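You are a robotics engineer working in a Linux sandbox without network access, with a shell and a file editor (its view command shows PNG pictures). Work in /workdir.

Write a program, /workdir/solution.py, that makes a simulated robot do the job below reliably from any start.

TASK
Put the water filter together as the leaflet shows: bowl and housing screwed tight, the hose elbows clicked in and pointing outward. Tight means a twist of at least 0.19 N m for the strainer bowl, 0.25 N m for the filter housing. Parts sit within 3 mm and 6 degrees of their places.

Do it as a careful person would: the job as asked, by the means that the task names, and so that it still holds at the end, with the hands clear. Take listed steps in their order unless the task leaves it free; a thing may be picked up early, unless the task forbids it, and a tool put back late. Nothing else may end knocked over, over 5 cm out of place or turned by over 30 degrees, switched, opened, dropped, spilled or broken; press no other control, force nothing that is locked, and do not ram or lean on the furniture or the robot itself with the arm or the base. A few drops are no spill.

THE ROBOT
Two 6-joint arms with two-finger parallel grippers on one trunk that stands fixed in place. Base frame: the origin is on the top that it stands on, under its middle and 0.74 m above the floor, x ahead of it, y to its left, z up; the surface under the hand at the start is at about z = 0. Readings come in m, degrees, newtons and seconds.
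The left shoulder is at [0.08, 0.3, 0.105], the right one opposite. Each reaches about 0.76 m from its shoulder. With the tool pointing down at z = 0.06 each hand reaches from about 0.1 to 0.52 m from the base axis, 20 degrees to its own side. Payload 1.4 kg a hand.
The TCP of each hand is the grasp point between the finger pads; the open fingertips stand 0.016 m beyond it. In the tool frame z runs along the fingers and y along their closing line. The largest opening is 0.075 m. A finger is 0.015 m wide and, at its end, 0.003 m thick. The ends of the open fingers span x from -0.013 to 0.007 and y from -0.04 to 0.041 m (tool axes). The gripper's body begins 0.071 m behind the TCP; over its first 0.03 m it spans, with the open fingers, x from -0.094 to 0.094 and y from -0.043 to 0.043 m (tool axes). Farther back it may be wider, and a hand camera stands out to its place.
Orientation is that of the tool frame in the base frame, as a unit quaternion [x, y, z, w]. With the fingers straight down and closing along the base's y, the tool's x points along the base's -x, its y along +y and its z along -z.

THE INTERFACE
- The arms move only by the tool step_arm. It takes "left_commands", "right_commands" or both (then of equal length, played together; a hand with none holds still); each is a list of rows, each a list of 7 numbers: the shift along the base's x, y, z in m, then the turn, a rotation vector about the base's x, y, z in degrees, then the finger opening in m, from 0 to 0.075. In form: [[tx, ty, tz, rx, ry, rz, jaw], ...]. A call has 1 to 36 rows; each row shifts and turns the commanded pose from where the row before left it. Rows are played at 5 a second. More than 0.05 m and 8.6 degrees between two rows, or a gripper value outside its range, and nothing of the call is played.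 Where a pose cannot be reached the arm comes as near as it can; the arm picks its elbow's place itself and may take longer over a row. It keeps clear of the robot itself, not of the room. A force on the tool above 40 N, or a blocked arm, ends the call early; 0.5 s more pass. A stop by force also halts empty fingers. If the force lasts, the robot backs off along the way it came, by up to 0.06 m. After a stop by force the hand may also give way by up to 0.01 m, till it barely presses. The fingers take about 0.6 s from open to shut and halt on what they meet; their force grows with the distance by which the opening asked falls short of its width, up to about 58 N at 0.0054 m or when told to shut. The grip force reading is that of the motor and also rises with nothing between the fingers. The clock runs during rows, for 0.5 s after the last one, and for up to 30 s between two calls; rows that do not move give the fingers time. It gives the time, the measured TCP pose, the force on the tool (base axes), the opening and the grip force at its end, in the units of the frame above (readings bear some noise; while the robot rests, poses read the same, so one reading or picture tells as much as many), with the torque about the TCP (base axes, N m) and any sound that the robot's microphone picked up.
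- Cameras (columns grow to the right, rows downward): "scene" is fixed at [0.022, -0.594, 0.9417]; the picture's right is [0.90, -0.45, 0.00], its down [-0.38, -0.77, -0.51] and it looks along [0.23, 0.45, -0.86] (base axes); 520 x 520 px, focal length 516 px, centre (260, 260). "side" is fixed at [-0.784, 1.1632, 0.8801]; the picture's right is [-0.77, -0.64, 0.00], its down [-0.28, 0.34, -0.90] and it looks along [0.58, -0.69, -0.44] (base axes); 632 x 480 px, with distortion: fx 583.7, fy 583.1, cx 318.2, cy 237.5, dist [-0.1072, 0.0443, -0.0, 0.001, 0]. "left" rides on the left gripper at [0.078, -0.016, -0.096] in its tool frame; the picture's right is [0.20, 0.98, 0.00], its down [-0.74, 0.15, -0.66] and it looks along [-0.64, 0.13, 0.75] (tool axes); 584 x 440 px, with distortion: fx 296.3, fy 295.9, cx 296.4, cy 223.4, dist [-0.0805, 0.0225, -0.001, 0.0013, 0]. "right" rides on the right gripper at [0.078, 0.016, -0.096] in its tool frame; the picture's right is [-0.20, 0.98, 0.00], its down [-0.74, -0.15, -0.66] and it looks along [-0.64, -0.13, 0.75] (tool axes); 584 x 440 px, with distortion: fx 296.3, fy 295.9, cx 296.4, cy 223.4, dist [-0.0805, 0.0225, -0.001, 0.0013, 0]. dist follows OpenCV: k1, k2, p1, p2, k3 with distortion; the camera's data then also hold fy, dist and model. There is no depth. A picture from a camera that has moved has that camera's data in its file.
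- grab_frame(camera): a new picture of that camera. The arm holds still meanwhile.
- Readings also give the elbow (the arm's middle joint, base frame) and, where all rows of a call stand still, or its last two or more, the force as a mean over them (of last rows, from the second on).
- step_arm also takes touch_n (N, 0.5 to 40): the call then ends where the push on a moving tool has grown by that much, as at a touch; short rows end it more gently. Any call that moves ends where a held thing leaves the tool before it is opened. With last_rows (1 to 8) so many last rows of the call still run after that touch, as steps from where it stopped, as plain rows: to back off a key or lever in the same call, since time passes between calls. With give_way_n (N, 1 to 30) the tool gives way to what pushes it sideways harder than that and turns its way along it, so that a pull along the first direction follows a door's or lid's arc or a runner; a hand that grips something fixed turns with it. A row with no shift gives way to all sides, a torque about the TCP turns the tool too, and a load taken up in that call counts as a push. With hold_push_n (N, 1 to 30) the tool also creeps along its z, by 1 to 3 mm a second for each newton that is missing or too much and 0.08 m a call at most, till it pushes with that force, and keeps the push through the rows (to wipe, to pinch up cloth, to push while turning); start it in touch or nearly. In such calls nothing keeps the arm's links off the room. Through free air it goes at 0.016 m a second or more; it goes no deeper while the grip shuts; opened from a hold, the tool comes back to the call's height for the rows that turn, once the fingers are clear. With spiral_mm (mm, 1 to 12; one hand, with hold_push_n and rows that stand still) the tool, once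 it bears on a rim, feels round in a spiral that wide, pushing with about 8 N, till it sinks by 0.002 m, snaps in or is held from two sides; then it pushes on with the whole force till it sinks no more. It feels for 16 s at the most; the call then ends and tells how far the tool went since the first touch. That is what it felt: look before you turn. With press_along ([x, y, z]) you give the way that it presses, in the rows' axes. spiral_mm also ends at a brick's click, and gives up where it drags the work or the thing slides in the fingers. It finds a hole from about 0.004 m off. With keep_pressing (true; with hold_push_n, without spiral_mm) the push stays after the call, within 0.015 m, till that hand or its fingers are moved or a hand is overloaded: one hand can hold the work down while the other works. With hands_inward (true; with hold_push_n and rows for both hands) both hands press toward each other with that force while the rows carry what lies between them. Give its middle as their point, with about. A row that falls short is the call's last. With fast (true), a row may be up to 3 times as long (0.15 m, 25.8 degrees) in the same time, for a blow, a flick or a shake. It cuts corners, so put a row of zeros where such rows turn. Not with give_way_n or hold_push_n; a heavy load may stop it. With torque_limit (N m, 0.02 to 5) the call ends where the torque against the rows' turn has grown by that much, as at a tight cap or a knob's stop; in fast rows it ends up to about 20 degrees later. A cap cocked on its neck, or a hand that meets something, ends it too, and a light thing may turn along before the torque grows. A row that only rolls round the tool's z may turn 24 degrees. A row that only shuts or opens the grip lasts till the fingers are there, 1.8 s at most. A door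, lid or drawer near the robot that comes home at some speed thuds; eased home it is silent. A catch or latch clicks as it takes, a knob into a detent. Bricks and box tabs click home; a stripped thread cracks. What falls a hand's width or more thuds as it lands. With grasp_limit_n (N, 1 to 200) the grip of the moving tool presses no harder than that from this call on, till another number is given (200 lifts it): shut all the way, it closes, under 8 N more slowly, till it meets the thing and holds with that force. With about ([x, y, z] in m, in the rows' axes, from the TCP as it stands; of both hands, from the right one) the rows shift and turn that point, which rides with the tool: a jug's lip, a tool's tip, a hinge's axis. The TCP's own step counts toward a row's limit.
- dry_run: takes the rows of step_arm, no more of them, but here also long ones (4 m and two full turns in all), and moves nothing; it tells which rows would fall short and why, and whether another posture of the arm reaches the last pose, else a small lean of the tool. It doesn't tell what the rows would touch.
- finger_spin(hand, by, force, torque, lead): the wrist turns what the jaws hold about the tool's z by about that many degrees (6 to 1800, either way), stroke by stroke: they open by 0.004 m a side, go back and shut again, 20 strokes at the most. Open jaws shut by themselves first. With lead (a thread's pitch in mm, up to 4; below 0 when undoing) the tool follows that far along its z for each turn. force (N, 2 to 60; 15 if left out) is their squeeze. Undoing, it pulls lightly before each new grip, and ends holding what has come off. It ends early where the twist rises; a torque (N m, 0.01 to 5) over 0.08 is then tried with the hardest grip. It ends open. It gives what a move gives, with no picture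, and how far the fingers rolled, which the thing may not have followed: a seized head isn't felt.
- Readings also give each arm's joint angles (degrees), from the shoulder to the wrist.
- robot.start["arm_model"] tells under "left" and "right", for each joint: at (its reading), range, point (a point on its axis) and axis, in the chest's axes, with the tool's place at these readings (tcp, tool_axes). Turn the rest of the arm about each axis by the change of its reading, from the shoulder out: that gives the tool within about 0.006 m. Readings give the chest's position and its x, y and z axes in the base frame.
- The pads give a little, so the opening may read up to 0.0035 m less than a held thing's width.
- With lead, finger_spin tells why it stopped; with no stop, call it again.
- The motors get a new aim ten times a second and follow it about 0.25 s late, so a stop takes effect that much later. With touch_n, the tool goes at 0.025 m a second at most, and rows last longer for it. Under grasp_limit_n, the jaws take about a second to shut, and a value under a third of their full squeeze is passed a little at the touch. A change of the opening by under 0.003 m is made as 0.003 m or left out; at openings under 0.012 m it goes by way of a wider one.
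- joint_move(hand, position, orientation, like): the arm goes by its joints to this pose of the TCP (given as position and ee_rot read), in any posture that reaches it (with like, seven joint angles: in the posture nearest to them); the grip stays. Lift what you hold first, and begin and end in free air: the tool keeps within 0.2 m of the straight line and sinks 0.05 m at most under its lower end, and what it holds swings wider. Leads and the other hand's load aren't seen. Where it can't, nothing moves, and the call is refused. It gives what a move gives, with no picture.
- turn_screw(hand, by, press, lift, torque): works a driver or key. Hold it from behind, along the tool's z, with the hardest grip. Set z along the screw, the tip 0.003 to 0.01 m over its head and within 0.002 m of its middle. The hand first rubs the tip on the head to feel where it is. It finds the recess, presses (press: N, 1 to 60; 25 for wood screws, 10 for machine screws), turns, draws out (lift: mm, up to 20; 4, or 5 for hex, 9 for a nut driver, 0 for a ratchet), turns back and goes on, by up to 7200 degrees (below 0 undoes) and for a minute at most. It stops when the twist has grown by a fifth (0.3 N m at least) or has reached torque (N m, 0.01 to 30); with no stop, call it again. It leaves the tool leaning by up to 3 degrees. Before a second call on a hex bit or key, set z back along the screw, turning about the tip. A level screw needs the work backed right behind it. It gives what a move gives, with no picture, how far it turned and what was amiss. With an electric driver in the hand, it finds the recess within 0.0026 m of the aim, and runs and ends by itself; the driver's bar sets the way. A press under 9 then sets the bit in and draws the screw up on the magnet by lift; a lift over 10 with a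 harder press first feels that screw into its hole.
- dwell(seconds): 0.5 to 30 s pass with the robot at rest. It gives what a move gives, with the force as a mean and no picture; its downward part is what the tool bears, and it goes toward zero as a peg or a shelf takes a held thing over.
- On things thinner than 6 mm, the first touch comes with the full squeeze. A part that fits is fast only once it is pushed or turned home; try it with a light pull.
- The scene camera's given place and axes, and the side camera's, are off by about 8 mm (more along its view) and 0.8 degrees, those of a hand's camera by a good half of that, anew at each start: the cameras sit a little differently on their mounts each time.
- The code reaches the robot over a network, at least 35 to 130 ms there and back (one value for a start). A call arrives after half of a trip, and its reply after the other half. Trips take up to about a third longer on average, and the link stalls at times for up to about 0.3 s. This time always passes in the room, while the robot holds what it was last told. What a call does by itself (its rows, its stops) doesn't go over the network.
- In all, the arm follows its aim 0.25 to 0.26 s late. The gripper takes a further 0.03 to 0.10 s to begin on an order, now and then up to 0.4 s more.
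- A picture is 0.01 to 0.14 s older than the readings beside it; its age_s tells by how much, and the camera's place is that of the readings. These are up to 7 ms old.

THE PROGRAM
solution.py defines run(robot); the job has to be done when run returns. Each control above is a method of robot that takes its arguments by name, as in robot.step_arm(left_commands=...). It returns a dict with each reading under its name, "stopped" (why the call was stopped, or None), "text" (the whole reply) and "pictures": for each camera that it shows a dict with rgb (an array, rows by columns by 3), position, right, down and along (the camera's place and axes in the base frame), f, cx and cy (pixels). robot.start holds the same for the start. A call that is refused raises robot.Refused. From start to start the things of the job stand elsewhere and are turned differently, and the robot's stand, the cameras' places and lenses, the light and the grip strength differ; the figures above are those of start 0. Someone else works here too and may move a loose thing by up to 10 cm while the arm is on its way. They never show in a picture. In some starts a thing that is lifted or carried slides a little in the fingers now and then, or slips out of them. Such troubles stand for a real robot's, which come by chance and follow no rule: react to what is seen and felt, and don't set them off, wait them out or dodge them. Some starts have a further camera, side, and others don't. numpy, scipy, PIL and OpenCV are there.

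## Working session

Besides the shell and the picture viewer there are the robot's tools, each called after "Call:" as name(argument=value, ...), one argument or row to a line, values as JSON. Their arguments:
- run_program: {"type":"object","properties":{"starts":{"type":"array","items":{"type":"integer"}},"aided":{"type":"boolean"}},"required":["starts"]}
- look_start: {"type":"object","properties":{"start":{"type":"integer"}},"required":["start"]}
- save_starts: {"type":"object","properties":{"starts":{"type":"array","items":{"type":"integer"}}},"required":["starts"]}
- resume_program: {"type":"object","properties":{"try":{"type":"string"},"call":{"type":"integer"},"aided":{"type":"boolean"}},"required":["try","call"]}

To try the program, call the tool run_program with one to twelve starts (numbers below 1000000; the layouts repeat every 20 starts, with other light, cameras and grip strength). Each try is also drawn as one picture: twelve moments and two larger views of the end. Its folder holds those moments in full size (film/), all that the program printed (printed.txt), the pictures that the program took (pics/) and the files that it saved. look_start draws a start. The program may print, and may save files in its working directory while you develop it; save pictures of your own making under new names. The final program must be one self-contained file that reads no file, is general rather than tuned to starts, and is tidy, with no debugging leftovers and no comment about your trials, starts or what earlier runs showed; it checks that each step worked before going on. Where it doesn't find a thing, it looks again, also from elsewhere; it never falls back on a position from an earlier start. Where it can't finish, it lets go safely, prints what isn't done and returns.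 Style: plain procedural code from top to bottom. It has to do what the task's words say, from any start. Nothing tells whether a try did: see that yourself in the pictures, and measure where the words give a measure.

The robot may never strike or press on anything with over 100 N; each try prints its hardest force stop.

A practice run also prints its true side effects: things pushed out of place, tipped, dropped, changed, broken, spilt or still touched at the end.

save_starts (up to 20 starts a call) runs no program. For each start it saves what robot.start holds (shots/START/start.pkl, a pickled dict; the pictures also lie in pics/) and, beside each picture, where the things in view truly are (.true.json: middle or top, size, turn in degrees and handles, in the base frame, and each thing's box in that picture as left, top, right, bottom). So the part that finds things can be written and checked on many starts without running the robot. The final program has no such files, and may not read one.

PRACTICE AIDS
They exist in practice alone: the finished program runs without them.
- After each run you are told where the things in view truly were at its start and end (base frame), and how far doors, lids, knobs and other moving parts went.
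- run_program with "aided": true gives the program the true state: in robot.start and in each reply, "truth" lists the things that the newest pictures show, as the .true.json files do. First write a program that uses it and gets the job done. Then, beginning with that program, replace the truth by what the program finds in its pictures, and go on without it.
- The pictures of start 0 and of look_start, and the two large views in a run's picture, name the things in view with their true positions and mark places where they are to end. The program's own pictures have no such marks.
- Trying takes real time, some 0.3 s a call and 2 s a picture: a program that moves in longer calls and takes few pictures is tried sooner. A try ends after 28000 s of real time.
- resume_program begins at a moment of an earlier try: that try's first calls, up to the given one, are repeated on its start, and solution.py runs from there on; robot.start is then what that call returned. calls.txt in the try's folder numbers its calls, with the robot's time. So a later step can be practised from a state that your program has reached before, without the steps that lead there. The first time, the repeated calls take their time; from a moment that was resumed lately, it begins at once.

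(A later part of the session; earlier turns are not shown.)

```bash
cd /workdir/dev; cat src/30_vision.py src/50_head.py
```

```text
# ---------------------------------------------------------------- pictures and edges
# An outline is an array with a row for each point on a thing's visible edges:
# place, direction of the edge, outward direction, and the mix of log colours
# that is greater inside than outside.

GREEN, RED, BLUE = (-1, 1, 0), (1, -1, 0), (-0.7, -0.3, 1)
WHITE, GREY, WOODY = (0, 0, 1), (-1, 0, 1), (1, 0, -1)
LIGHT, DARK = (0.33, 0.33, 0.33), (-0.33, -0.33, -0.33)
LENS_LIMIT = 2.2


def pixels(view, points):
    """Where points, given in the camera's axes, fall in the picture."""
    k1, k2, p1, p2 = view["dist"][:4]
    z = np.maximum(points[..., 2], 1e-3)
    x, y = points[..., 0] / z, points[..., 1] / z
    r2 = np.minimum(x * x + y * y, LENS_LIMIT)
    k = 1 + k1 * r2 + k2 * r2 * r2
    return np.stack([view["f"] * (x * k + 2 * p1 * x * y + p2 * (r2 + 2 * x * x)) + view["cx"],
                     view["fy"] * (y * k + p1 * (r2 + 2 * y * y) + 2 * p2 * x * y) + view["cy"]], -1)


def rays(view, uv):
    """Directions, in the camera's axes, in which these pixels look."""
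    K = np.array([[view["f"], 0, view["cx"]], [0, view["fy"], view["cy"]], [0, 0, 1]])
    flat = cv2.undistortPoints(np.array(uv, float).reshape(-1, 1, 2), K, view["dist"])[:, 0]
    return unit(np.c_[flat, np.ones(len(flat))])


def on_level(view, uv, height):
    """Where these pixels meet the level of that height."""
    camera = camera_of(view)
    way = rays(view, uv) @ camera[:3, :3].T
    return camera[:3, 3] + way * ((height - camera[2, 3]) / np.minimum(way[:, 2], -0.02))[:, None]


def camera_of(view, error=None):
    hand = view["hand"]
    error = arms[hand]["error"] if error is None else error
    return true_links(hand, view["q"], view["drift"], error)[-1] @ arms[hand]["mount"] @ small(error[MOUNT])


def lookup(image, uv, beyond):
    """The image's values at these pixels."""
    u, v = np.clip(np.rint(np.moveaxis(uv, -1, 0)), -1, 1e4).astype(int)
    height, width = image.shape[:2]
    inside = (u >= 0) & (u < width) & (v >= 0) & (v < height)
    values = image[np.clip(v, 0, height - 1), np.clip(u, 0, width - 1)]
    values[~inside] = beyond
    return values


def colours(view):
    """Log brightness, and log redness and blueness against the bench's wood."""
    if "colours" not in view:
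        logs = np.log(cv2.GaussianBlur(view["rgb"].astype(np.float32), (0, 0), 0.9) + 8)
        maps = np.dstack([logs[..., 1], logs[..., 0] - logs[..., 1], logs[..., 2] - logs[..., 1]])
        sample = maps[::6, ::6][~view["mask"][::6, ::6]]
        woody = (sample[:, 1] > 0) & (sample[:, 1] < 0.5) & (sample[:, 2] < -0.25) & (sample[:, 2] > -1)
        if woody.sum() > 150:
            arms[view["hand"]]["wood"] = np.median(sample[woody], 0)
        view["colours"] = maps - arms[view["hand"]].get("wood", np.array([4.9, 0.22, -0.52], np.float32))
    return np.moveaxis(view["colours"], -1, 0)


def blobs(mask, least):
    """The connected patches of a mask, as arrays of pixels, largest first."""
    count, labels, stats, _ = cv2.connectedComponentsWithStats(mask.astype(np.uint8))
    found = []
    for k in sorted(range(1, count), key=lambda k: -stats[k, 4]):
        x, y, w, h, area = stats[k]
        if area >= least:
            found.append(np.argwhere(labels[y:y + h, x:x + w] == k)[:, ::-1] + [x, y])
    return found


def edge_rows(places, along, outward, tone):
    rows = np.empty((len(places), 12))
    rows[:, 0:3], rows[:, 3:6], rows[:, 6:9], rows[:, 9:12] = places, along, outward, tone
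    return rows


def circle(x, y, z, radius, tone, count=32):
    a = np.arange(count) * 2 * math.pi / count
    out = np.c_[np.cos(a), np.sin(a), np.zeros(count)]
    return edge_rows(out * radius + [x, y, z], np.cross(UP, out), out, tone)


def segment(start, end, outward, tone, count):
    start, end = np.array(start, float), np.array(end, float)
    return edge_rows(start + (end - start) * ((np.arange(count) + 0.5) / count)[:, None], unit(end - start), outward, tone)


def facing(rows, eye):
    """Above zero where an edge's outward direction is toward the eye."""
    return (unit(eye - rows[:, :3]) * rows[:, 6:9]).sum(1)


def flanks(x, y, low, high, radius, tone, eye, count=8):
    """The two lines that bound an upright cylinder."""
    away = math.hypot(eye[0] - x, eye[1] - y)
    if away < 1.5 * radius or away < 0.15 * abs(eye[2] - high):
        return np.zeros((0, 12))
    lines = []
    for side in (-1, 1):
        a = math.atan2(eye[1] - y, eye[0] - x) + side * math.acos(radius / away)
        out = np.array([math.cos(a), math.sin(a), 0])
        lines.append(segment(out * radius + [x, y, low], out * radius + [x, y, high], out, tone, count))
    return np.vstack(lines)


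def lathe(profile, tone, eye, spacing=0.003):
    """The silhouette of a convex round thing. profile lists radius and height from its
    bottom to its top; an end is left out where the radius is given as negative."""
    profile = np.array(profile, float)
    radii, heights = abs(profile[:, 0]), profile[:, 1]
    faces = np.vstack([[0, -1], unit(np.c_[np.diff(heights), -np.diff(radii)]), [0, 1]])
    rows = []
    for k, (radius, z) in enumerate(zip(radii, heights)):
        if profile[k, 0] > 0:
            ring = circle(0, 0, z, radius, tone, int(np.clip(2 * math.pi * radius / spacing, 20, 56)))
            sight = eye - ring[:, :3]
            below, above = (ring[:, 6:9] * out + UP * up for out, up in faces[k:k + 2])
            ring[:, 6:9] = unit(below + above)
            rows.append(ring[(sight * below).sum(1) * (sight * above).sum(1) < 0])
        if k and z - heights[k - 1] > 0.006:
            rows.append(flanks(0, 0, heights[k - 1], z, (radius + radii[k - 1]) / 2, tone, eye,
                               int(np.clip((z - heights[k - 1]) / spacing, 5, 20))))
    return np.vstack(rows)


def box_outline(solid, tone, eye, spacing):
    """The silhouette of a box."""
    _, pose, half = solid
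    eye, rows, axis = apply(inv(pose), eye), [], np.eye(3)
    for k in range(3):
        for a in (axis[k - 1], -axis[k - 1]):
            for b in (axis[k - 2], -axis[k - 2]):
                middle, along = (a + b) * half, axis[k] * half * 0.94
                if ((eye - middle) @ a) * ((eye - middle) @ b) < 0 and half[k] > spacing:
                    rows.append(segment(middle - along, middle + along, unit(a + b), tone, int(2 * half[k] / spacing)))
    return moved(pose, np.vstack(rows + [np.zeros((0, 12))]))


def toward(rows, eye, least=0.15):
    """The edges on the side that is turned to the eye."""
    return rows[facing(rows, eye) > least]


def unhidden(rows, eye, solids):
    return rows[~hidden(rows[:, :3], eye, solids, MM)]


def moved(T, rows):
    return np.c_[apply(T, rows[:, :3]), rows[:, 3:6] @ T[:3, :3].T, rows[:, 6:9] @ T[:3, :3].T, rows[:, 9:]]


def seek_edges(rgb, uv, normal, tone, reach):
    """How far along each normal the edge lies, in pixels, and how strong it is."""
    steps = np.arange(-reach - 3, reach + 3.01, 0.5)
    grid = uv[:, None] + steps[None, :, None] * normal[:, None]
    beside = (normal[:, ::-1] * [0.8, -0.8])[:, None]
    profile = sum(cv2.remap(rgb, (grid + k * beside).astype(np.float32), None, cv2.INTER_LINEAR,
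                            borderMode=cv2.BORDER_REPLICATE).astype(np.float32) for k in (-1, 0, 1)) / 3
    level = np.einsum("nsc,nc->ns", np.log(profile + 12), tone)
    drop = level[:, 4:-8] - level[:, 8:-4]
    best = np.argmax(drop * np.exp(-0.5 * (steps[6:-6] / (reach + 1)) ** 2), 1)
    row = np.arange(len(best))
    window = profile[row[:, None], best[:, None] + np.arange(1, 12)]
    inside, outside = window[:, :2].mean(1), window[:, -2:].mean(1)
    contrast = inside - outside
    share = np.einsum("nsc,nc->ns", window[:, 2:-2] - outside[:, None], contrast) / ((contrast ** 2).sum(1)[:, None] + 1e-6)
    return steps[best + 6] + 0.5 * (np.clip(share, -0.2, 1.2).sum(1) - 3.5), drop[row, best]


def project_edges(view, seen, rows):
    """The pixels of edges, their outward normals there, and how far they move along
    these as the thing shifts along its axes."""
    points = apply(seen, rows[:, :3])
    uv = pixels(view, points)
    slope = np.stack([pixels(view, points + 1e-6 * seen[:3, k]) - uv for k in range(3)], -1) / 1e-6
    normal = unit(np.einsum("nik,nk->ni", slope, rows[:, 3:6]))[:, ::-1] * [1, -1]
    pull = np.einsum("ni,nik->nk", normal, slope)
    sign = np.where((pull * rows[:, 6:9]).sum(1) < 0, -1, 1)[:, None]
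    return uv, normal * sign, pull * sign


def match_edges(view, seen, outline, reach, screens=()):
    """Compares a thing's outline with the picture. seen is its pose in the camera's
    axes, screens are solids in those axes that may hide it. Returns the edges' offsets,
    their change with the pose, their normals, whether each was found, and their tones."""
    rows = outline(inv(seen)[:3, 3])
    points = apply(seen, rows[:, :3])
    keep = (points[:, 2] > 0.03) & ~lookup(view["mask"], pixels(view, points), True)
    keep[keep] = ~hidden(points[keep], np.zeros(3), screens, MM)
    rows = rows[keep]
    uv, normal, pull = project_edges(view, seen, rows)
    offset, strength = seek_edges(view["rgb"], uv, normal, rows[:, 9:], reach) if len(rows) else (np.zeros(0),) * 2
    return offset, np.c_[pull, np.cross(rows[:, :3], pull)], normal, strength > 0.07, rows[:, 9:]


def fit_pose(pose, prior, outline, sights, reaches=(8, 5, 3, 2), tolerance=0.9):
    """Moves a thing from pose until its outline lies on the edges in all sights (view,
    camera pose, screens, how many pixels that camera may be off). prior is the information
    matrix that ties it to where it began. Blur may widen or narrow all edges of one tone.
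    Returns the pose, the edges' information, the share of edges that fit, and their number."""
    start, edge_noise, blur = pose, 0.8, 0.3
    backs = [inv(sight[1]) for sight in sights]
    screens = [in_the_way(placed(back, sight[2]), apply(back @ pose, outline(inv(back @ pose)[:3, 3])[:, :3]))
               for back, sight in zip(backs, sights)]
    slid = np.zeros((len(sights), 2))
    for reach in reaches:
        found = [match_edges(dict(view, cx=view["cx"] + du, cy=view["cy"] + dv), back @ pose, outline, reach, solids)
                 for (view, *_), (du, dv), back, solids in zip(sights, slid, backs, screens)]
        offset, slope, normal, good, tones = (np.concatenate(x) for x in zip(*found))
        which = np.repeat(np.eye(len(sights)), [len(x[0]) for x in found], 0)
        kinds = tones @ [1, 3.1, 9.7]
        slope = np.c_[slope, which * normal[:, :1], which * normal[:, 1:], kinds[:, None] == np.unique(kinds)]
        slack = np.r_[np.ones(6), [sight[3] + 1e-3 for sight in sights] * 2, [blur] * len(np.unique(kinds))]
        ties, drawn = np.diag(1 / slack ** 2), np.zeros(len(slack))
        ties[:6, :6], drawn[:6 + slid.size] = prior, np.r_[difference(start, pose), slid.T.ravel()]
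        step = 0 * drawn
        for scale in (1.0, 0.5, 0.3, 0.2, 0.2):
            width = scale * reach * tolerance + 0.1
            weight = good / (1 + ((offset - slope @ step) / width) ** 2) ** 2 / edge_noise ** 2
            info = slope.T @ (slope * weight[:, None]) + ties
            step = np.linalg.solve(info, slope.T @ (weight * offset) - ties @ drawn)
        pose, slid = pose @ small(step), slid + step[6:6 + slid.size].reshape(2, -1).T
    fits = int((good & (abs(offset - slope @ step) < tolerance)).sum())
    return pose, np.linalg.inv(np.linalg.inv(info)[:6, :6]) - prior, fits / max(len(offset), 1), fits


def in_the_way(solids, points):
    """Those of the solids, in a camera's axes, that hide or nearly hide some of the points."""
    return [solid for solid in solids if hidden(points[::3], np.zeros(3), [solid], 0.015).any()]


def spread(place, turn, pose=np.eye(4)):
    """An information matrix for a thing from standard deviations along and about the
    axes of a frame in which it has this pose."""
    R = pose[:3, :3]
    J = np.block([[R, np.cross(np.eye(3), pose[:3, 3]) @ R], [np.zeros((3, 3)), R]])
    return J.T @ np.diag(1 / np.r_[np.broadcast_to(place, 3), np.broadcast_to(turn, 3)] ** 2) @ J


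# ---------------------------------------------------------------- the filter head
# Its frame lies on the bench under its middle, with x from IN to OUT.

HEAD_TOP = 0.042
PORT = {"green elbow": -0.124, "orange elbow": 0.124}
# x, radius and top of the threaded boss; radius and top of its spigot; radius of the spigot's dark bore
SMALL_BOSS = (-0.048, 0.019, 0.054, 0.009, 0.064, 0.0056)
LARGE_BOSS = (0.045, 0.023, 0.058, 0.006, 0.068, 0.0026)
BOARD = box((-0.172, -0.06, 0), (0.172, 0.06, 0.012))
HEAD_BODY = box((-0.148, -0.036, 0), (0.148, 0.036, HEAD_TOP))
BOSSES = [solid for x, r, top, rs, tip, _ in (SMALL_BOSS, LARGE_BOSS)
          for solid in (tube(r, HEAD_TOP, top, x), tube(rs, top, tip, x))]


def head_outline(eye):
    flat, raised = [], []
    for x, tone in ((PORT["green elbow"], GREEN), (PORT["orange elbow"], RED)):
        flat += [circle(x, 0, HEAD_TOP, 0.014, tone, 40), circle(x, 0, HEAD_TOP, 0.0067, -np.array(tone), 20)]
    for x, _, top, radius, tip, bore in (SMALL_BOSS, LARGE_BOSS):
        foot = circle(x, 0, top, radius, LIGHT)
        raised += [circle(x, 0, tip, bore, DARK, 20), foot[facing(foot, eye) > 0.2],
                   flanks(x, 0, top + 0.001, tip - 0.003, radius, WHITE, eye, 4)]
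    rounding = 0.003
    for out, across, length in (((1, 0, 0), 0.148, 0.028), ((-1, 0, 0), 0.148, 0.028),
                                ((0, 1, 0), 0.036, 0.14), ((0, -1, 0), 0.036, 0.14)):
        out = np.array(out, float)
        along = np.cross(UP, out)
        far = eye @ out < across
        middle = out * (across - rounding) + UP * (HEAD_TOP - rounding if far else 0.012 + rounding)
        normal = unit(np.cross(along, eye - middle))
        normal *= np.sign(normal @ out)
        middle = middle + normal * rounding
        flat.append(segment(middle - along * length, middle + along * length, normal, GREY, int(length / 0.0045)))
    screws = np.vstack([circle(x, y, 0.012, 0.0041, GREY, 10) for x in (-0.159, 0.159) for y in (-0.048, 0.048)])
    flat = np.vstack(flat + [screws[~hidden(screws[:, :3], eye, [HEAD_BODY], 2 * MM)]])
    return np.vstack([flat[~hidden(flat[:, :3], eye, BOSSES, 2 * MM)]] + raised)


def head_marks(view):
    """What may be the head's coloured rings and white spigots: a list of each,
    with the pixel, the place along the head and the height."""
    light, red, blue = colours(view)
    grey = (blue > 0.25) & (red < -0.05) & (light < -0.1)
    rings, spigots = [], []
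    for name, mask in (("green elbow", (red < -0.55) & (blue < 0.6)), ("orange elbow", (red > 0.25) & (blue < 0.1)),
                       ("spigot", (blue > 0.2) & (red > -0.35) & (light > -0.1))):
        for patch in blobs(mask & ~view["mask"], 20)[:20]:
            rim = cv2.convexHull(patch)[:, 0].astype(float)
            middle = (rim.max(0) + rim.min(0)) / 2
            size = np.ptp(on_level(view, rim, HEAD_TOP), axis=0)[:2]
            if size.max() > 0.045 or lookup(grey, middle + 1.4 * (rim - middle), False).mean() < 0.5:
                continue
            if name == "spigot":
                spigots += [(middle, boss[0], boss[4] - 0.004) for boss in (SMALL_BOSS, LARGE_BOSS)]
            elif size.min() > 0.019:
                rings.append((middle, PORT[name], HEAD_TOP))
    return rings, spigots


def head_guesses(view):
    """The poses that pairs of marks give for the head, those from marks far apart first."""
    eye = camera_of(view)[:3, 3]
    rings, spigots = head_marks(view)
    guesses = []
    for k, (pixel, x, z) in enumerate(rings):
        for other_pixel, other_x, other_z in rings[:k] + spigots:
            a, b = on_level(view, pixel, z)[0], on_level(view, other_pixel, other_z)[0]
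            scale = abs(other_x - x) / (norm((b - a)[:2]) + 1e-6)
            if 0.8 < scale < 1.25:
                R = axes(UP, (b - a) * (other_x - x))
                guesses.append((-abs(other_x - x), frame(R, eye + scale * (a - eye) - R @ [x, 0, z])))
    return [pose for _, pose in sorted(guesses, key=lambda guess: guess[0])[:4]]


def sight_head(view, screens=(), sure=True):
    """Measures the head in a view and keeps that for the calibration. Returns the
    measured pose in the camera's axes, or None."""
    camera = camera_of(view)
    starts = [] if sure else [(pose, spread(15 * MM, 5 * DEG), (12, 9, 6, 4, 2, 2)) for pose in head_guesses(view)]
    if "head" in things:
        starts.append((things["head"], spread(4 * MM, 1.5 * DEG), (7, 4, 2, 2)))
    for start, prior, reaches in starts:
        pose, info, share, count = fit_pose(start, prior, head_outline, [(view, camera, screens, 0)], reaches)
        if share > 0.72 and count > 80:
            seen = inv(camera) @ pose
            things.setdefault("head", frame(axes(UP, pose[:3, 0]), pose[:3, 3] * [1, 1, 0]))
            job["sightings"].append(dict(hand=view["hand"], q=view["q"], drift=view["drift"], seen=seen, info=info,
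                                         share=share, count=count))
            return seen
    return None


def calibrate():
    """Fits both arms' errors and the head's place to all sightings of the head."""
    offset = {"left": 3, "right": 33}
    for _ in range(3):
        x = np.r_[0, 0, 0, arms["left"]["error"], arms["right"]["error"]]
        H = np.diag(1 / np.r_[1, 1, 1, ERROR_SPREAD, ERROR_SPREAD] ** 2)
        g = H @ (np.r_[0, 0, 0, ERROR_USUAL, ERROR_USUAL] - x)
        for s in job["sightings"]:
            def misfit(error):
                return difference(s["seen"], inv(camera_of(s, error)) @ things["head"])
            error = arms[s["hand"]]["error"]
            r = misfit(error)
            if "slope" not in s or abs(error - s["at"]).max() > DEG:
                s["at"], s["slope"] = error, np.array([misfit(error + 1e-6 * e) - r for e in np.eye(30)]).T / 1e-6
            J = np.zeros((6, 63))
            J[0, 0] = J[1, 1] = J[5, 2] = 1
            J[:, offset[s["hand"]]:offset[s["hand"]] + 30] = s["slope"]
            joints = s["slope"][:, ZERO] * 0.05 * DEG
            W = s["info"] @ np.linalg.inv(np.eye(6) + (joints @ joints.T + np.diag([0.15 * MM] * 3 + [0.04 * DEG] * 3) ** 2) @ s["info"])
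            s["misfit"], s["chi"] = r, r @ W @ r
            W = W / (1 + s["chi"] / 30) if s.get("fitted") else W
            s["fitted"] = True
            H += J.T @ W @ J
            g -= J.T @ W @ r
        step = np.linalg.solve(H, g)
        things["head"] = things["head"] @ shift(step[0], step[1]) @ turned(Z, step[2])
        for hand, arm in arms.items():
            arm["error"] = arm["error"] + step[offset[hand]:offset[hand] + 30]
```

```bash
cd /workdir/dev; cat src/55_parts.py src/60_look.py
```

```text
# ---------------------------------------------------------------- the parts and what else is on the bench
# A part's frame lies in the end that goes down, with z along its axis; an elbow's spout points along x.

GAUZE, BOWL, RING, CARTRIDGE, HOUSING = "gauze strainer", "strainer bowl", "seal ring", "filter cartridge", "filter housing"
ELBOWS = tuple(PORT)
BLOCK, REST, LEAFLET = "elbow block", "seal rest", "leaflet"
PARTS = (GAUZE, BOWL, RING, CARTRIDGE, HOUSING) + ELBOWS
SIZE = {GAUZE: (0.013, 0.04), BOWL: (0.024, 0.058), RING: (0.0285, 0.004), CARTRIDGE: (0.019, 0.08), HOUSING: (0.0285, 0.098)}
STEM, SPOUT = 0.019, shift(z=0.0364) @ turned(Y, 90 * DEG)
ELBOW = [tube(0.0102, STEM, 0.047), tube(0.006, 0, STEM)] + placed(SPOUT, [tube(0.0056, 0, 0.0377)])
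FACE = turned(X, -26.4 * DEG)
SOLIDS = {name: [tube(radius, 0, height)] for name, (radius, height) in SIZE.items()} | dict.fromkeys(ELBOWS, ELBOW) | {
    "head": [BOARD, HEAD_BODY] + BOSSES,
    BLOCK: [box((-0.07, -0.03, 0), (0.07, 0.03, 0.026))],
    REST: [box((-0.04, -0.035, 0), (0.04, 0.035, 0.008)), box((-0.007, -0.035, 0), (0.007, 0.035, 0.018))],
    LEAFLET: placed(FACE, [box((-0.21, 0, 0), (0.21, 0.06, 0.3))]) + [box((-0.21, 0.07, 0), (0.21, 0.2, 0.14))]}
MIDDLE = {name: solids[0][1][:3, 3] for name, solids in SOLIDS.items()} | dict.fromkeys(ELBOWS, np.array([0.007, 0, 0.029]))
MIDDLE[LEAFLET] = np.zeros(3)


def capped_outline(name, cap, body, bore, cap_tone, body_tone, eye):
    """A round part with a cap of another colour on each end."""
    radius, height = SIZE[name]
    rows = [unhidden(lathe([(radius, z), (radius, z + cap)], cap_tone, eye, 0.002), eye,
                     [tube(body - 0.0015, cap + MM, height - cap - MM), tube(radius, height - cap - z, height - z)])
            for z in (0, height - cap)]
    rows.append(unhidden(flanks(0, 0, cap + MM, height - cap - MM, body, body_tone, eye, 12), eye,
                         [tube(radius - MM, z, z + cap - MM) for z in (0, height - cap + MM)]))
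    if bore and abs(unit(eye - MIDDLE[name])[2]) > 0.35:
        rows.append(circle(0, 0, height * (eye[2] > height / 2), bore, DARK, 24))
    return np.vstack(rows)


def elbow_outline(tone, eye):
    body, stem, spout = ELBOW
    barbs = lathe([(-0.0053, 0.014), (0.0053, 0.0347), (0.0047, 0.0377)], tone, apply(inv(SPOUT), eye), 0.002)
    return np.vstack([
        unhidden(lathe([(0.0101, STEM), (0.0101, 0.045), (0.0083, 0.0468)], tone, eye, 0.002), eye, [stem, spout]),
        unhidden(lathe([(0.0046, 0), (0.006, 0.0014), (-0.006, STEM)], WHITE, eye, 0.002), eye, [body, spout]),
        unhidden(moved(SPOUT, barbs), eye, [body, stem])])


def outline_of(name):
    """The function that gives a thing's outline as seen from an eye in its own frame."""
    def outline(eye):
        if name in ELBOWS:
            return elbow_outline(GREEN if name == ELBOWS[0] else RED, eye)
        if name == GAUZE:
            return capped_outline(name, 0.003, 0.0123, 0.0092, WHITE, GREY, eye)
        if name == CARTRIDGE:
            return capped_outline(name, 0.005, 0.0182, 0, DARK, WHITE, eye)
        if name == BOWL:
            return lathe([(0.0213, 0.0007), (0.0213, 0.0573)], GREY, eye)
        if name == HOUSING:
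            rows = lathe([(0.0285, 0), (0.0285, 0.0938), (0.0245, 0.098)], BLUE, eye)
            return np.vstack([rows, circle(0, 0, 0, 0.0235, DARK)]) if unit(eye)[2] < -0.25 else rows
        if name == RING:
            bore = np.vstack([circle(0, 0, z, 0.0234, GREEN, 48) for z in (0, 0.004)])
            bore[:, 6:9] *= -1
            bore[:, 9:] *= -1
            return np.vstack([lathe([(0.0285, 0), (0.0285, 0.004)], RED, eye),
                              bore[(facing(bore, eye) < 0) == ((bore[:, 2] > 0.002) == (eye[2] > 0.002))]])
        if name == BLOCK:
            return np.vstack([box_outline(SOLIDS[name][0], WOODY, eye, 0.005)]
                             + [circle(x, 0, 0.026, 0.0066, DARK, 16) for x in (-0.035, 0.035)])
        if name == REST:
            return np.vstack([unhidden(box_outline(SOLIDS[name][0], WOODY, eye, 0.003), eye, SOLIDS[name][1:])]
                             + [segment((x, -0.015, 0.018), (x, 0.015, 0.018), (np.sign(x), 0, 0), LIGHT, 14)
                                for x in (-0.0067, 0.0067)])
        return moved(FACE, np.vstack([segment((-0.21, 0, 0), (0.21, 0, 0), -UP, GREY, 50)]
                                     + [segment((x, 0, 0), (x, 0, 0.12), (np.sign(x), 0, 0), WHITE, 16) for x in (-0.21, 0.21)]))
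    return outline


def ways_to_rest(name):
    """The poses in which a thing can stay on the bench, about its middle, each with
    the range of turns in which it looks different."""
    if name in ELBOWS:
        lying = [shift(z=0.0092) @ turned(Y, 7.5 * DEG) @ turned(X, a * DEG) @ shift(*-MIDDLE[name]) for a in (-90, 90)]
        return [(pose, 360) for pose in lying + [shift(-MIDDLE[name][0])]]
    if name in SIZE and name != RING:
        radius, height = SIZE[name]
        lying = shift(z=radius) @ turned(Y, 90 * DEG) @ shift(z=-height / 2)
        if name == HOUSING:
            return [(lying, 360), (shift(), 1), (shift(z=height) @ turned(X, math.pi), 1)]
        return [(lying, 180), (shift(), 1)]
    return {RING: [(shift(z=0.018), 1), (shift(), 1)], LEAFLET: [(turned(Z, -150 * DEG), 120)]}.get(name, [(shift(), 180)])


def colour_mask(name, view):
    """The pixels that have the thing's colour."""
    light, red, blue = colours(view)
    if name == ELBOWS[0]:
        return (red < -0.5) & (blue < 0.6)
    if name == ELBOWS[1]:
        return (red > 0.22) & (blue < -0.22) & (red + blue < 0.35)
    if name == RING:
        return (red > 0.5) & (red + blue > 0.35)
    if name == HOUSING:
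        return blue > 0.85
    if name in (BLOCK, REST):
        return (red > 0.06) & (red < 0.36) & (blue < -0.12)
    if name == LEAFLET:
        return (blue > 0.25) & (blue < 0.8) & (light > -0.45)
    return (blue > 0.18) & (blue < 0.8) & (red > -0.55) & (red < 0.05)


def middle_of(name):
    return apply(things[name], MIDDLE[name])


# ---------------------------------------------------------------- choosing where to look from

CELLS = np.array([[x, y, 0.02] for x in np.arange(0.09, 0.64, 0.03) for y in np.arange(-0.555, 0.56, 0.03)])


def in_sight(view, cameras, points, reach):
    """Which points fall in the free field of a camera at each of these poses."""
    local = apply(inv(cameras), points)
    return (local[..., 2] > 0.06) & (norm(local) < reach) & ~lookup(view["mask"], pixels(view, local), True)


def screens_in(view, without=()):
    """The solids that may hide something in a view."""
    return solids_of(without) + view["robot"]


def view_options(hand, points, weights, aims, distances, slopes, bonus, without):
    """Clear places for this hand's camera, as (merit, hand, joint angles), best first."""
    arm, random, count = arms[hand], job["random"], 4000
    slope, around = np.radians(random.uniform(*slopes, count)), random.uniform(-math.pi, math.pi, count)
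    way = np.c_[np.cos(slope) * np.cos(around), np.cos(slope) * np.sin(around), -np.sin(slope)]
    ray = np.c_[random.uniform(-0.45, 0.45, count), random.uniform(-0.5, -0.2, count), np.ones(count)]
    distance = random.uniform(*distances, count)
    cameras = (frame(axes(way, UP), aims[random.integers(len(aims), size=count)] - way * distance[:, None])
               @ turned(Z, random.uniform(-math.pi, math.pi, count)) @ inv(frame(axes(ray, (1, 0, 0)))))
    q = joints_for(hand, cameras @ inv(mount_of(hand)))
    keep = np.flatnonzero(joint_margin(q) > 3 * DEG)[:700]
    solids = obstacles(hand)
    keep = keep[clearance(hand, q[keep], 0.0, solids) > ROOM_TO_SPARE]
    q, cameras, eyes = q[keep], cameras[keep], cameras[keep, :3, 3]
    view = dict(arm["lens"], hand=hand, gap=0.0)
    view["mask"] = hand_mask(view, 14)
    seen = in_sight(view, cameras, points, distances[1] + 0.1)
    merit = bonus(hand, q, eyes) - 0.5 * (distance[keep] - distances[0]) - 0.1 * norm((q - arm["aim"]) * JOINT_REACH)
    best = np.argsort(-(seen @ weights + merit))[:60]
    shares = (seen[best] & ~hidden(points, eyes[best, None], solids_of(without) + fixed_solids() + arm_solids(OTHER[hand]), 2 * MM)) @ weights
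    return [(share + merit[k], hand, q[k]) for share, k in zip(shares, best) if share > 0]


def look_at(hands, points, distances, slopes=(35, 80), weights=None, aims=None, bonus=None, without=()):
    """Takes one of the cameras to where it sees most of the points, with distances and slopes
    of its line of sight in these ranges. Returns the view, or None."""
    weights = np.full(len(points), 1 / len(points)) if weights is None else weights
    aims = points.mean(0)[None] if aims is None else aims
    options = [option for hand in hands for option in
               view_options(hand, points, weights, aims, distances, slopes, bonus or (lambda *_: 0.0), without)]
    for _, hand, q in sorted(options, key=lambda option: -option[0])[:4]:
        arms[hand]["jaw"] = 0.0
        if go(hand, q):
            return snap(hand)
    return None


def from_another_side(target, views, worth=0.6):
    """A bonus for eyes that look at the target across the lines of sight of these views."""
    def bonus(hand, q, eyes):
        sines = [norm(np.cross(unit(eyes - target), unit(camera_of(view)[:3, 3] - target))) for view in views]
        return worth * np.min(sines, 0) if views else 0.0
    return bonus


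def free_hands():
    return [hand for hand, arm in arms.items() if not arm["load"]]


def look_further(unseen):
    """A view of as much as may be of the bench's cells that still have weight; these then lose it."""
    if unseen.sum() < 1e-6:
        return None
    aims = CELLS[job["random"].choice(len(CELLS), 200, p=unseen / unseen.sum())]
    view = look_at(free_hands(), CELLS, (0.22, 0.32), (40, 85), unseen / min(unseen.sum(), 150 * unseen.max()), aims)
    if view is not None:
        seen = in_sight(dict(view, mask=hand_mask(view, 20)), camera_of(view), CELLS, 0.42)
        seen &= ~hidden(CELLS, camera_of(view)[:3, 3], screens_in(view))
        view["gain"] = np.count_nonzero(unseen[seen])
        unseen[seen] = 0
    return view


# ---------------------------------------------------------------- finding things

def extent_of(name):
    return 0.45 if name == LEAFLET else 2 * max(max(half) for _, _, half in SOLIDS[name]) + 0.01 * (name in ELBOWS)


def sight_of(view, name, slack):
    """A view with what fit_pose needs to look for this thing in it."""
    without = (RING, REST) if name in (RING, REST) else (name,)
    return view, camera_of(view), screens_in(view, without), slack


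def seeds_of(name, view):
    """Places on the bench where patches of the thing's colour lie that no known thing explains."""
    uv = np.argwhere((colour_mask(name, view) & ~view["mask"])[::3, ::3])[:, ::-1] * 3
    if len(uv) < 4:
        return []
    eye, height = camera_of(view)[:3, 3], 0.0 if name == LEAFLET else min(extent_of(name) / 3, 0.025)
    places = on_level(view, uv, height)
    keep = (abs(places[:, :2] - [0.37, 0]) < [0.36, 0.66]).all(1) & (norm(places - eye) < 0.5)
    unlike = ("head", BLOCK, REST) if name in ELBOWS + (RING, HOUSING) else (RING,) if name == REST else ()
    screens = screens_in(view, (name, *unlike))
    keep[keep] = ~hidden(places[keep], eye, screens, 3 * MM)
    mask = np.zeros(view["mask"][::3, ::3].shape, bool)
    mask[uv[keep, 1] // 3, uv[keep, 0] // 3] = True
    seeds = []
    for patch in blobs(mask, 4)[:5]:
        places = on_level(view, 3 * patch, height)
        nearest = places[np.argmin(norm(places - eye))]
        seed = nearest if name == LEAFLET else np.median(places, 0)
        area = len(patch) * (3 * norm(seed - eye) / view["f"]) ** 2
        if area > 0.05 * extent_of(name) ** 2 * (0.3 if name == LEAFLET else 1):
            seeds.append((len(patch), seed))
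    return seeds


def spot(name, view, seed, count=3):
    """The resting poses about the seed whose outlines match the picture best, with their scores."""
    camera, outline, extent = camera_of(view), outline_of(name), extent_of(name)
    back, step = inv(camera), min(extent / 14, 0.012)
    grid = np.arange(-0.6 * extent, 0.601 * extent, step)
    shifts = np.array([[x, y, 0] for x in grid for y in grid])
    coarse = step * view["f"] / norm(seed - camera[:3, 3])
    logs = cv2.GaussianBlur(np.log(view["rgb"].astype(np.float32) + 12), (0, 0), 0.3 * coarse + 0.3)
    logs[view["mask"]] = np.nan
    found = []
    for rest, turns in ways_to_rest(name):
        for turn in np.radians(np.arange(0, turns, 4 if name == LEAFLET else 10)):
            pose = shift(seed[0], seed[1]) @ turned(Z, turn) @ rest
            rows = outline(apply(inv(pose), camera[:3, 3]))
            rows = rows[::len(rows) // 70 + 1]
            across = project_edges(view, back @ pose, rows)[1] * (0.45 * coarse + 0.5)
            uv = pixels(view, apply(back @ pose, rows[:, :3]) + (shifts @ back[:3, :3].T)[:, None])
            contrast = np.nan_to_num(((lookup(logs, uv - across, np.nan) - lookup(logs, uv + across, np.nan)) * rows[:, 9:]).sum(-1))
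            scores = (contrast / (abs(contrast) + 0.15)).mean(1)
            found.append((scores.max(), shift(*shifts[scores.argmax()]) @ pose))
    best = []
    for score, pose in sorted(found, key=lambda x: -x[0]):
        if all(norm(difference(pose, other)[3:]) > 35 * DEG or name == RING for _, other in best):
            best.append((score, pose))
    return best[:count]


def best_views(name, place, views, count=3):
    """The views that show this place best."""
    radius = 0.1 if name == LEAFLET else extent_of(name) / 2
    points = place + radius * np.array([[0, 0, 0], [1, 0, 0], [-1, 0, 0], [0, 1, 0], [0, -1, 0], [0, 0, 0.5]])
    merits = []
    for view in views:
        camera = camera_of(view)
        seen = in_sight(view, camera, points, 0.5)
        if seen.sum() > 2:
            seen &= ~hidden(points + 0.01 * UP, camera[:3, 3], screens_in(view, (name, RING, REST)))
        merits.append(seen.mean() - 1.5 * norm(place - camera[:3, 3]) if seen.sum() > 2 else -9)
    return [views[k] for k in np.argsort(merits)[::-1][:count] if merits[k] > -9]


def fit_part(name, pose, prior, sights, reaches):
    """The share of a thing's edges that fit the sights, and its pose."""
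    prior = prior + np.diag([0, 0, 0, 0, 0, 1e6 * (name in SIZE)])
    pose, _, share, count = fit_pose(pose, prior, outline_of(name), sights, reaches, 2.0 if name in (BOWL, LEAFLET) else 1.1)
    return share * min(count / 50, 1), pose


def fit_thing(name, pose, views, reaches=(12, 8, 5, 3, 2), trusted=None):
    """Fits a thing that rests about at pose to the views, wholly believing the trusted one."""
    tilt = 12 * DEG if name in ELBOWS else 3 * DEG if name in PARTS and name != BOWL else 0.3 * DEG
    rise = 6 * MM if name in PARTS and name != BOWL else 0.5 * MM
    prior = spread((0.01, 0.01, rise), (tilt, tilt, 12 * DEG), shift(*-apply(pose, MIDDLE[name])) @ pose)
    return fit_part(name, pose, prior, [sight_of(view, name, 0 if view is trusted else 1.5) for view in views], reaches)


def coloured_share(name, pose, views):
    """How much of what the thing would cover in the views has its colour."""
    points = circle(0, 0, 0.004, 0.026, RED)[:, :3] if name == RING else skin(SOLIDS[name][:1], extent_of(name) / 10)
    shares = [lookup(colour_mask(name, view), uv[~lookup(view["mask"], uv, True)], False)
              for view in views for uv in [pixels(view, apply(inv(camera_of(view)) @ pose, points))]]
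    return np.concatenate(shares + [[0]]).mean()


def centred_on_paper(pose, views):
    """The leaflet's pose, slid along its lower edge to where the views show its paper."""
    along = np.arange(-0.5, 0.501, 0.005)
    points = apply(pose @ FACE, along[:, None] * [1, 0, 0] + [0, 0, 0.012])
    votes = np.zeros(len(along))
    for view in views:
        camera = camera_of(view)
        seen = in_sight(view, camera, points, 0.55) & ~hidden(points, camera[:3, 3], screens_in(view, (LEAFLET,)), 5 * MM)
        uv = pixels(view, apply(inv(camera), points))
        votes += seen * (1.0 * lookup(colour_mask(LEAFLET, view), uv, False) - (lookup(colours(view)[2], uv, 1) < 0.15))
    width = 2 * SOLIDS[LEAFLET][0][2][0]
    return pose @ shift(along[np.argmax(np.convolve(np.sign(votes), np.ones(round(width / 0.005)), "same"))])


def is_plausible(name, pose, views):
    """Whether a fitted thing rests on something, is free of the others and has its colour."""
    points = apply(pose, skin(SOLIDS[name], extent_of(name) / 6))
    others = solids_of((name, RING, REST)) + fixed_solids()
    return coloured_share(name, pose, views) > 0.3 and (name == LEAFLET or (
        -0.008 < points[:, 2].min() < (0.062 if name == RING else 0.02) and nearness(shift()[None], points, others)[0] > -0.007))


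def find_in(name, fresh, views):
    """The best match for a thing that shows in the fresh views, checked in all views:
    the share of edges that fit, the pose, and how many views see it."""
    places = [middle_of(RING)] if name == REST and RING in things else []
    for _, seed in sorted((seed for view in fresh for seed in seeds_of(name, view)), key=lambda seed: -seed[0]):
        if all(norm(seed - place) > 0.5 * extent_of(name) for place in places) and name != REST:
            places.append(seed)
    guesses = [guess for place in places[:16] for view in best_views(name, place, views, 2) for guess in spot(name, view, place)]
    best = (0.0, None, 0)
    for score, pose in sorted(guesses, key=lambda guess: -guess[0])[:10]:
        checks = best_views(name, apply(pose, MIDDLE[name]), views) if score > 0.12 else []
        if checks:
            share, pose = fit_thing(name, pose, checks)
            if name == LEAFLET:
                share, pose = fit_thing(name, centred_on_paper(pose, views), best_views(name, pose[:3, 3], views, 5))
            if share > best[0] and is_plausible(name, pose, checks):
                best = (share, pose, len(checks))
    return best
```

```bash
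cd /workdir/dev; cat src/65_survey.py src/70_grasp.py src/80_screw.py
```

```text
# ---------------------------------------------------------------- getting to know the bench

SIGHTINGS_PER_ARM = 11
SURE = {BOWL: 0.62, LEAFLET: 0.5, REST: 0.55, BLOCK: 0.6}


class Unfinished(Exception):
    """A step that can't be done."""


def require(condition, trouble):
    if not condition:
        raise Unfinished(trouble)


def is_sure(name, share):
    return share > SURE.get(name, 0.76)


def weights_about(place, radius):
    return np.exp(-norm((CELLS - place)[:, :2] / radius) ** 2) + 1e-3


def note_head(view, sure=True):
    """Improves the calibration if the view shows the head."""
    seen = sight_head(view, screens_in(view, ("head",)), sure)
    if seen is not None:
        calibrate()
    return seen


def find_head(views):
    for _ in range(3):
        unseen = weights_about([0.3, 0, 0], 0.25)
        for _ in range(8):
            view = look_further(unseen)
            if view is not None:
                views.append(view)
                if note_head(view, sure=False) is not None:
                    return
    raise Unfinished("the filter head was not found")


def learn_arm(hand, views):
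    """Looks at the head from many postures, so that the calibration can tell the arm's errors."""
    def postures():
        return np.array([s["q"] for s in job["sightings"] if s["hand"] == hand]).reshape(-1, 6)

    def unlike(hand, q, eyes):
        return 0.8 * norm((q[:, None] - np.vstack([postures(), tried])) * [1.2, 1, 1, 1, 1, 0.6]).min(1)

    tried = [arms[hand]["aim"]]
    for _ in range(2 * SIGHTINGS_PER_ARM):
        points = apply(things["head"], [[x, y, HEAD_TOP] for x in np.linspace(-0.14, 0.14, 8) for y in (-0.03, 0.03)])
        view = look_at([hand], points, (0.18, 0.3), (38, 89), bonus=unlike if len(postures()) else None, without=("head",))
        if view is not None:
            views.append(view)
            tried.append(view["q"])
            note_head(view, sure=len(postures()) > 5)
        if len(postures()) >= SIGHTINGS_PER_ARM:
            break
    require(len(postures()) > SIGHTINGS_PER_ARM / 2, f"the {hand} camera gets no good view of the filter head")
    park(hand)


def cover(unseen, views, count):
    """Adds views until the cells that have weight have been seen. Returns the new ones."""
    fresh = []
    while len(fresh) < count and (unseen > 0).sum() > 0.02 * len(CELLS):
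        view = look_further(unseen)
        if view is None or view["gain"] < 4:
            break
        fresh.append(view)
    views += fresh
    return fresh


def survey():
    """Calibrates both arms and finds all things on the bench."""
    views = []
    for hand in arms:
        park(hand)
    find_head(views)
    for hand in sorted(arms, key=lambda hand: hand != views[-1]["hand"]):
        learn_arm(hand, views)
    wanted = [LEAFLET, HOUSING, RING, REST, BLOCK, *ELBOWS, CARTRIDGE, GAUZE, BOWL]
    for attempt in range(4):
        cover(np.ones(len(CELLS)), views, 14)
        for name in list(wanted):
            share, pose, count = find_in(name, views, views)
            if is_sure(name, share) and (count > 1 or attempt > 1):
                things[name] = pose
                wanted.remove(name)
        if not wanted:
            break
    for hand in arms:
        park(hand)
    job["unknown"] = 0.0 if LEAFLET in things else job["unknown"]


# ---------------------------------------------------------------- choosing a grasp

BACK_OFF = 0.045
TOUCHING = 0.004
LEANS = (0, 12, 24, 34, 42, 50, 58, 68, 79, 90, 101, 112, 125, -12, -24, -36, -48, -58, -68, -79, -90, -101, -112, -125)
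GRIP_FORCE = {GAUZE: 9, BOWL: 20, RING: 3, CARTRIDGE: 15, HOUSING: 25} | dict.fromkeys(ELBOWS, 20)


def grasp_at(line, lean, pad, width, merit):
    """A grasp that closes along the y axis of line, a frame on the part whose origin comes between
    that point (x, z) of the pads. The tool leans from the part's axis by lean degrees."""
    pose = line @ turned(Y, (lean + 180) * DEG) @ shift(-pad[0], 0, -pad[1])
    return dict(pose=pose, width=width, opening=min(width + 0.016, OPEN), merit=merit - abs(lean) / 300)


def grasps_of(name):
    if name in ELBOWS:
        across = [grasp_at(shift(z=0.036) @ turned(Z, spin), lean, (0, 0.004), 0.0202, 1)
                  for spin in (0, math.pi) for lean in (0, -20, 20, 40)]
        return across + [grasp_at(shift(z=0.0364) @ turned(Z, side * (90 + 7.5 * np.sign(lean)) * DEG) @ shift(y=-side * 0.0138),
                                  lean, (0.001, depth), 0.048, 1.1 - 20 * depth)
                         for side in (-1, 1) for lean in LEANS
                         for depth in (0.008, 0.0105)]
    radius, height = SIZE[name]
    if name == RING:
        return [grasp_at(shift(z=0.002), lean, (0.0007 + lean / 12000, 0.0135), 2 * radius, 1) for lean in (0, 15, 30, -15, -30)]
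    return [grasp_at(shift(z=height - below), lean, (-0.001, 0.004), 2 * radius, 1 - 3 * below)
            for below in {GAUZE: (0.013,), BOWL: (0.018,)}.get(name, (0.02, 0.032)) for lean in LEANS]


def turns_of(name, pose, any_way=False):
    """The poses that are as good as this one for a grasp."""
    if name in ELBOWS and not any_way:
        return pose[None]
    if abs(pose[2, 2]) < 0.9:
        return frame(axes(pose[:3, 2], UP), pose[:3, 3]) @ turned(Z, np.radians([0, 180]))
    return pose @ turned(Z, np.radians(np.arange(0, 360, 12)))


def lowest_of(name, pose):
    return apply(pose, skin(SOLIDS[name], 0.003))[:, 2].min()


def ease_of(hand, name, grasp, poses, rise):
    """For any array of poses of a part, how easily (0 to 1) the hand comes in to hold it
    by this grasp and lifts it, or does the reverse."""
    tools = poses.reshape(-1, 4, 4) @ grasp["pose"]
    stations = [tools, tools @ shift(z=-BACK_OFF / 2), tools @ shift(z=-BACK_OFF), shift(z=rise / 2) @ tools, shift(z=rise) @ tools]
    q = joints_for(hand, np.array(stations))
    ease = np.minimum((joint_margin(q).min(0) - 2 * DEG) / (10 * DEG), 1)
    ease *= (abs(tools[:, 2, 1]) < 0.42) & (apply(tools, hand_corners(hand, grasp["opening"]))[..., 2].min(1) > job["level"] + 0.5 * MM)
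    keep = np.flatnonzero(ease > 0)
    if len(keep):
        room = clearance(hand, q[:, keep].reshape(-1, 6), grasp["opening"], obstacles(hand, (name,), parked=True))
        ease[keep] = np.minimum(ease[keep], ((room.reshape(len(q), -1).min(0) - TOUCHING) / 0.008).clip(0) ** 0.5)
    ease *= 1 - 0.05 * norm(np.nan_to_num(q[0, :, 3:]) - [-0.6, 0, 0])
    return ease.clip(0).reshape(poses.shape[:-2])


def holds_at(name, poses, rise, holds=None):
    """The hands and grasps (of holds, if given) that work at one of these poses of a part:
    (merit, hand, grasp, that pose, the pose of the given hold), best first."""
    found = []
    for merit, hand, grasp, pose, _ in holds or [(1, hand, grasp, None, None) for hand in arms for grasp in grasps_of(name)]:
        ease = grasp["merit"] * ease_of(hand, name, grasp, poses, rise) ** 0.5
        if ease.max() > 0:
            found.append((min(merit, ease.max()), hand, grasp, poses[ease.argmax()], pose))
    return sorted(found, key=lambda hold: -hold[0])


def free_spots(name, count=24):
    """Places on the bench with room to put a part down, those near it first."""
    spots = np.vstack([middle_of(name), CELLS[abs(CELLS[:, 1]) < 0.47]]) * [1, 1, 0]
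    room = nearness(frame(None, spots), np.array([[0, 0, 0.005], [0, 0, 0.03]]), solids_of((name,)) + fixed_solids(), 0.2)
    spots = spots[room > extent_of(name) / 2 + 0.025]
    chosen = []
    for spot in spots[np.argsort(norm(spots - middle_of(name)) + norm(spots - things["head"][:3, 3]))]:
        if all(norm(spot - other) > 0.055 for other in chosen):
            chosen.append(spot)
    return np.array(chosen[:2 * count]).reshape(-1, 3)


def relay_plan(name, first, last):
    """A way to put the part down elsewhere or turned, so that one of the last holds can take it."""
    best = dict(merit=0)
    spots = free_spots(name)
    for rest, turns in ways_to_rest(name):
        upright = rest[2, 2] > 0.9
        if upright and name in ELBOWS or rest[2, 2] < -0.9 or lowest_of(name, rest) > 0.005 or not len(spots):
            continue
        poses = frame(None, spots)[:, None] @ turned(Z, np.radians(np.arange(0, 1 if upright else 360, 30)))
        poses = poses.reshape(-1, 1, 4, 4) @ turns_of(name, rest)[::1 + upright]
        merits = [np.array([np.minimum(merit, grasp["merit"] * ease_of(hand, name, grasp, poses, 0.04) ** 0.5)
                            for merit, hand, grasp, *_ in holds]) for holds in (first[:6], last)]
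        both = merits[0] * merits[1].max((0, 2))[:, None] * (1 + 0.3 * upright - 0.3 * norm(poses[..., :3, 3] - middle_of(name)))
        k, n, m = np.unravel_index(both.argmax(), both.shape)
        if both.max() > best["merit"]:
            best = dict(merit=both.max(), hand=first[k][1], grasp=first[k][2], here=first[k][3], there=poses[n, m], relay=True)
    return best


def plan_for(name, target, rise):
    """How to take a part toward the target: the hand, the grasp, and the part's poses here
    and there. Where no good grasp serves at both ends, there is a place to put it down first."""
    job["level"] = min(lowest_of(name, things[name]), 0.002)
    first = holds_at(name, turns_of(name, things[name]), 0.04)
    require(first, f"no hand can get at the {name}")
    targets = turns_of(name, target, any_way=True)
    plans = [dict(merit=merit, hand=hand, grasp=grasp, here=here, there=there, relay=False)
             for merit, hand, grasp, there, here in holds_at(name, targets, rise, first)]
    if not plans or plans[0]["merit"] < 0.35:
        last = holds_at(name, targets, rise)
        relay = relay_plan(name, first, last) if last else dict(merit=0)
        plans = [relay] if relay["merit"] > 1.5 * max([0] + [plan["merit"] for plan in plans]) else plans
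    require(plans, f"no way to bring the {name} to its place")
    return plans[0]


# ---------------------------------------------------------------- screwing

STROKE_STEP = 6 * DEG


def longest_run(good):
    """The first index and the length of the longest run of True."""
    edges = np.flatnonzero(np.diff(np.r_[0, good, 0].astype(int))).reshape(-1, 2)
    return max(((a, b - a) for a, b in edges), key=lambda run: run[1], default=(0, 0))


def plan_strokes(name):
    """The hand and grasp that can turn an upright part farthest clockwise, and the part's poses along that stroke."""
    radius, height = SIZE[name]
    poses = frame(None, things[name][:3, 3]) @ turned(Z, -np.arange(0, 4 * math.pi, STROKE_STEP))
    best = (0, None, None, None)
    for hand in arms:
        for lean in (0, 8, 16, 25, -8, -16, 35):
            grasp = grasp_at(shift(z=height - 0.016), lean, (-0.001, 0.004), 2 * radius, 1)
            ease = np.tile(ease_of(hand, name, grasp, poses[:len(poses) // 2], 0.01), 2)
            first, count = longest_run(ease > 0.45)
            merit = min(count, 24) * (1 - abs(lean) / 70) * ease[first:first + count].sum() / max(count, 1)
            if merit > best[0]:
                first += max(count - 26, 0) // 2
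                best = (merit, hand, grasp, poses[first:first + min(count, 26)])
    require(best[0] > 2, f"no hand can turn the {name}")
    return best[1:]


def turn_along(hand, grasp, poses, **options):
    """Takes the hand through the places that this grasp has at these poses of a part."""
    arm = arms[hand]
    q = joints_for(hand, poses @ grasp["pose"])
    return play(hand, list(q), **options)
```

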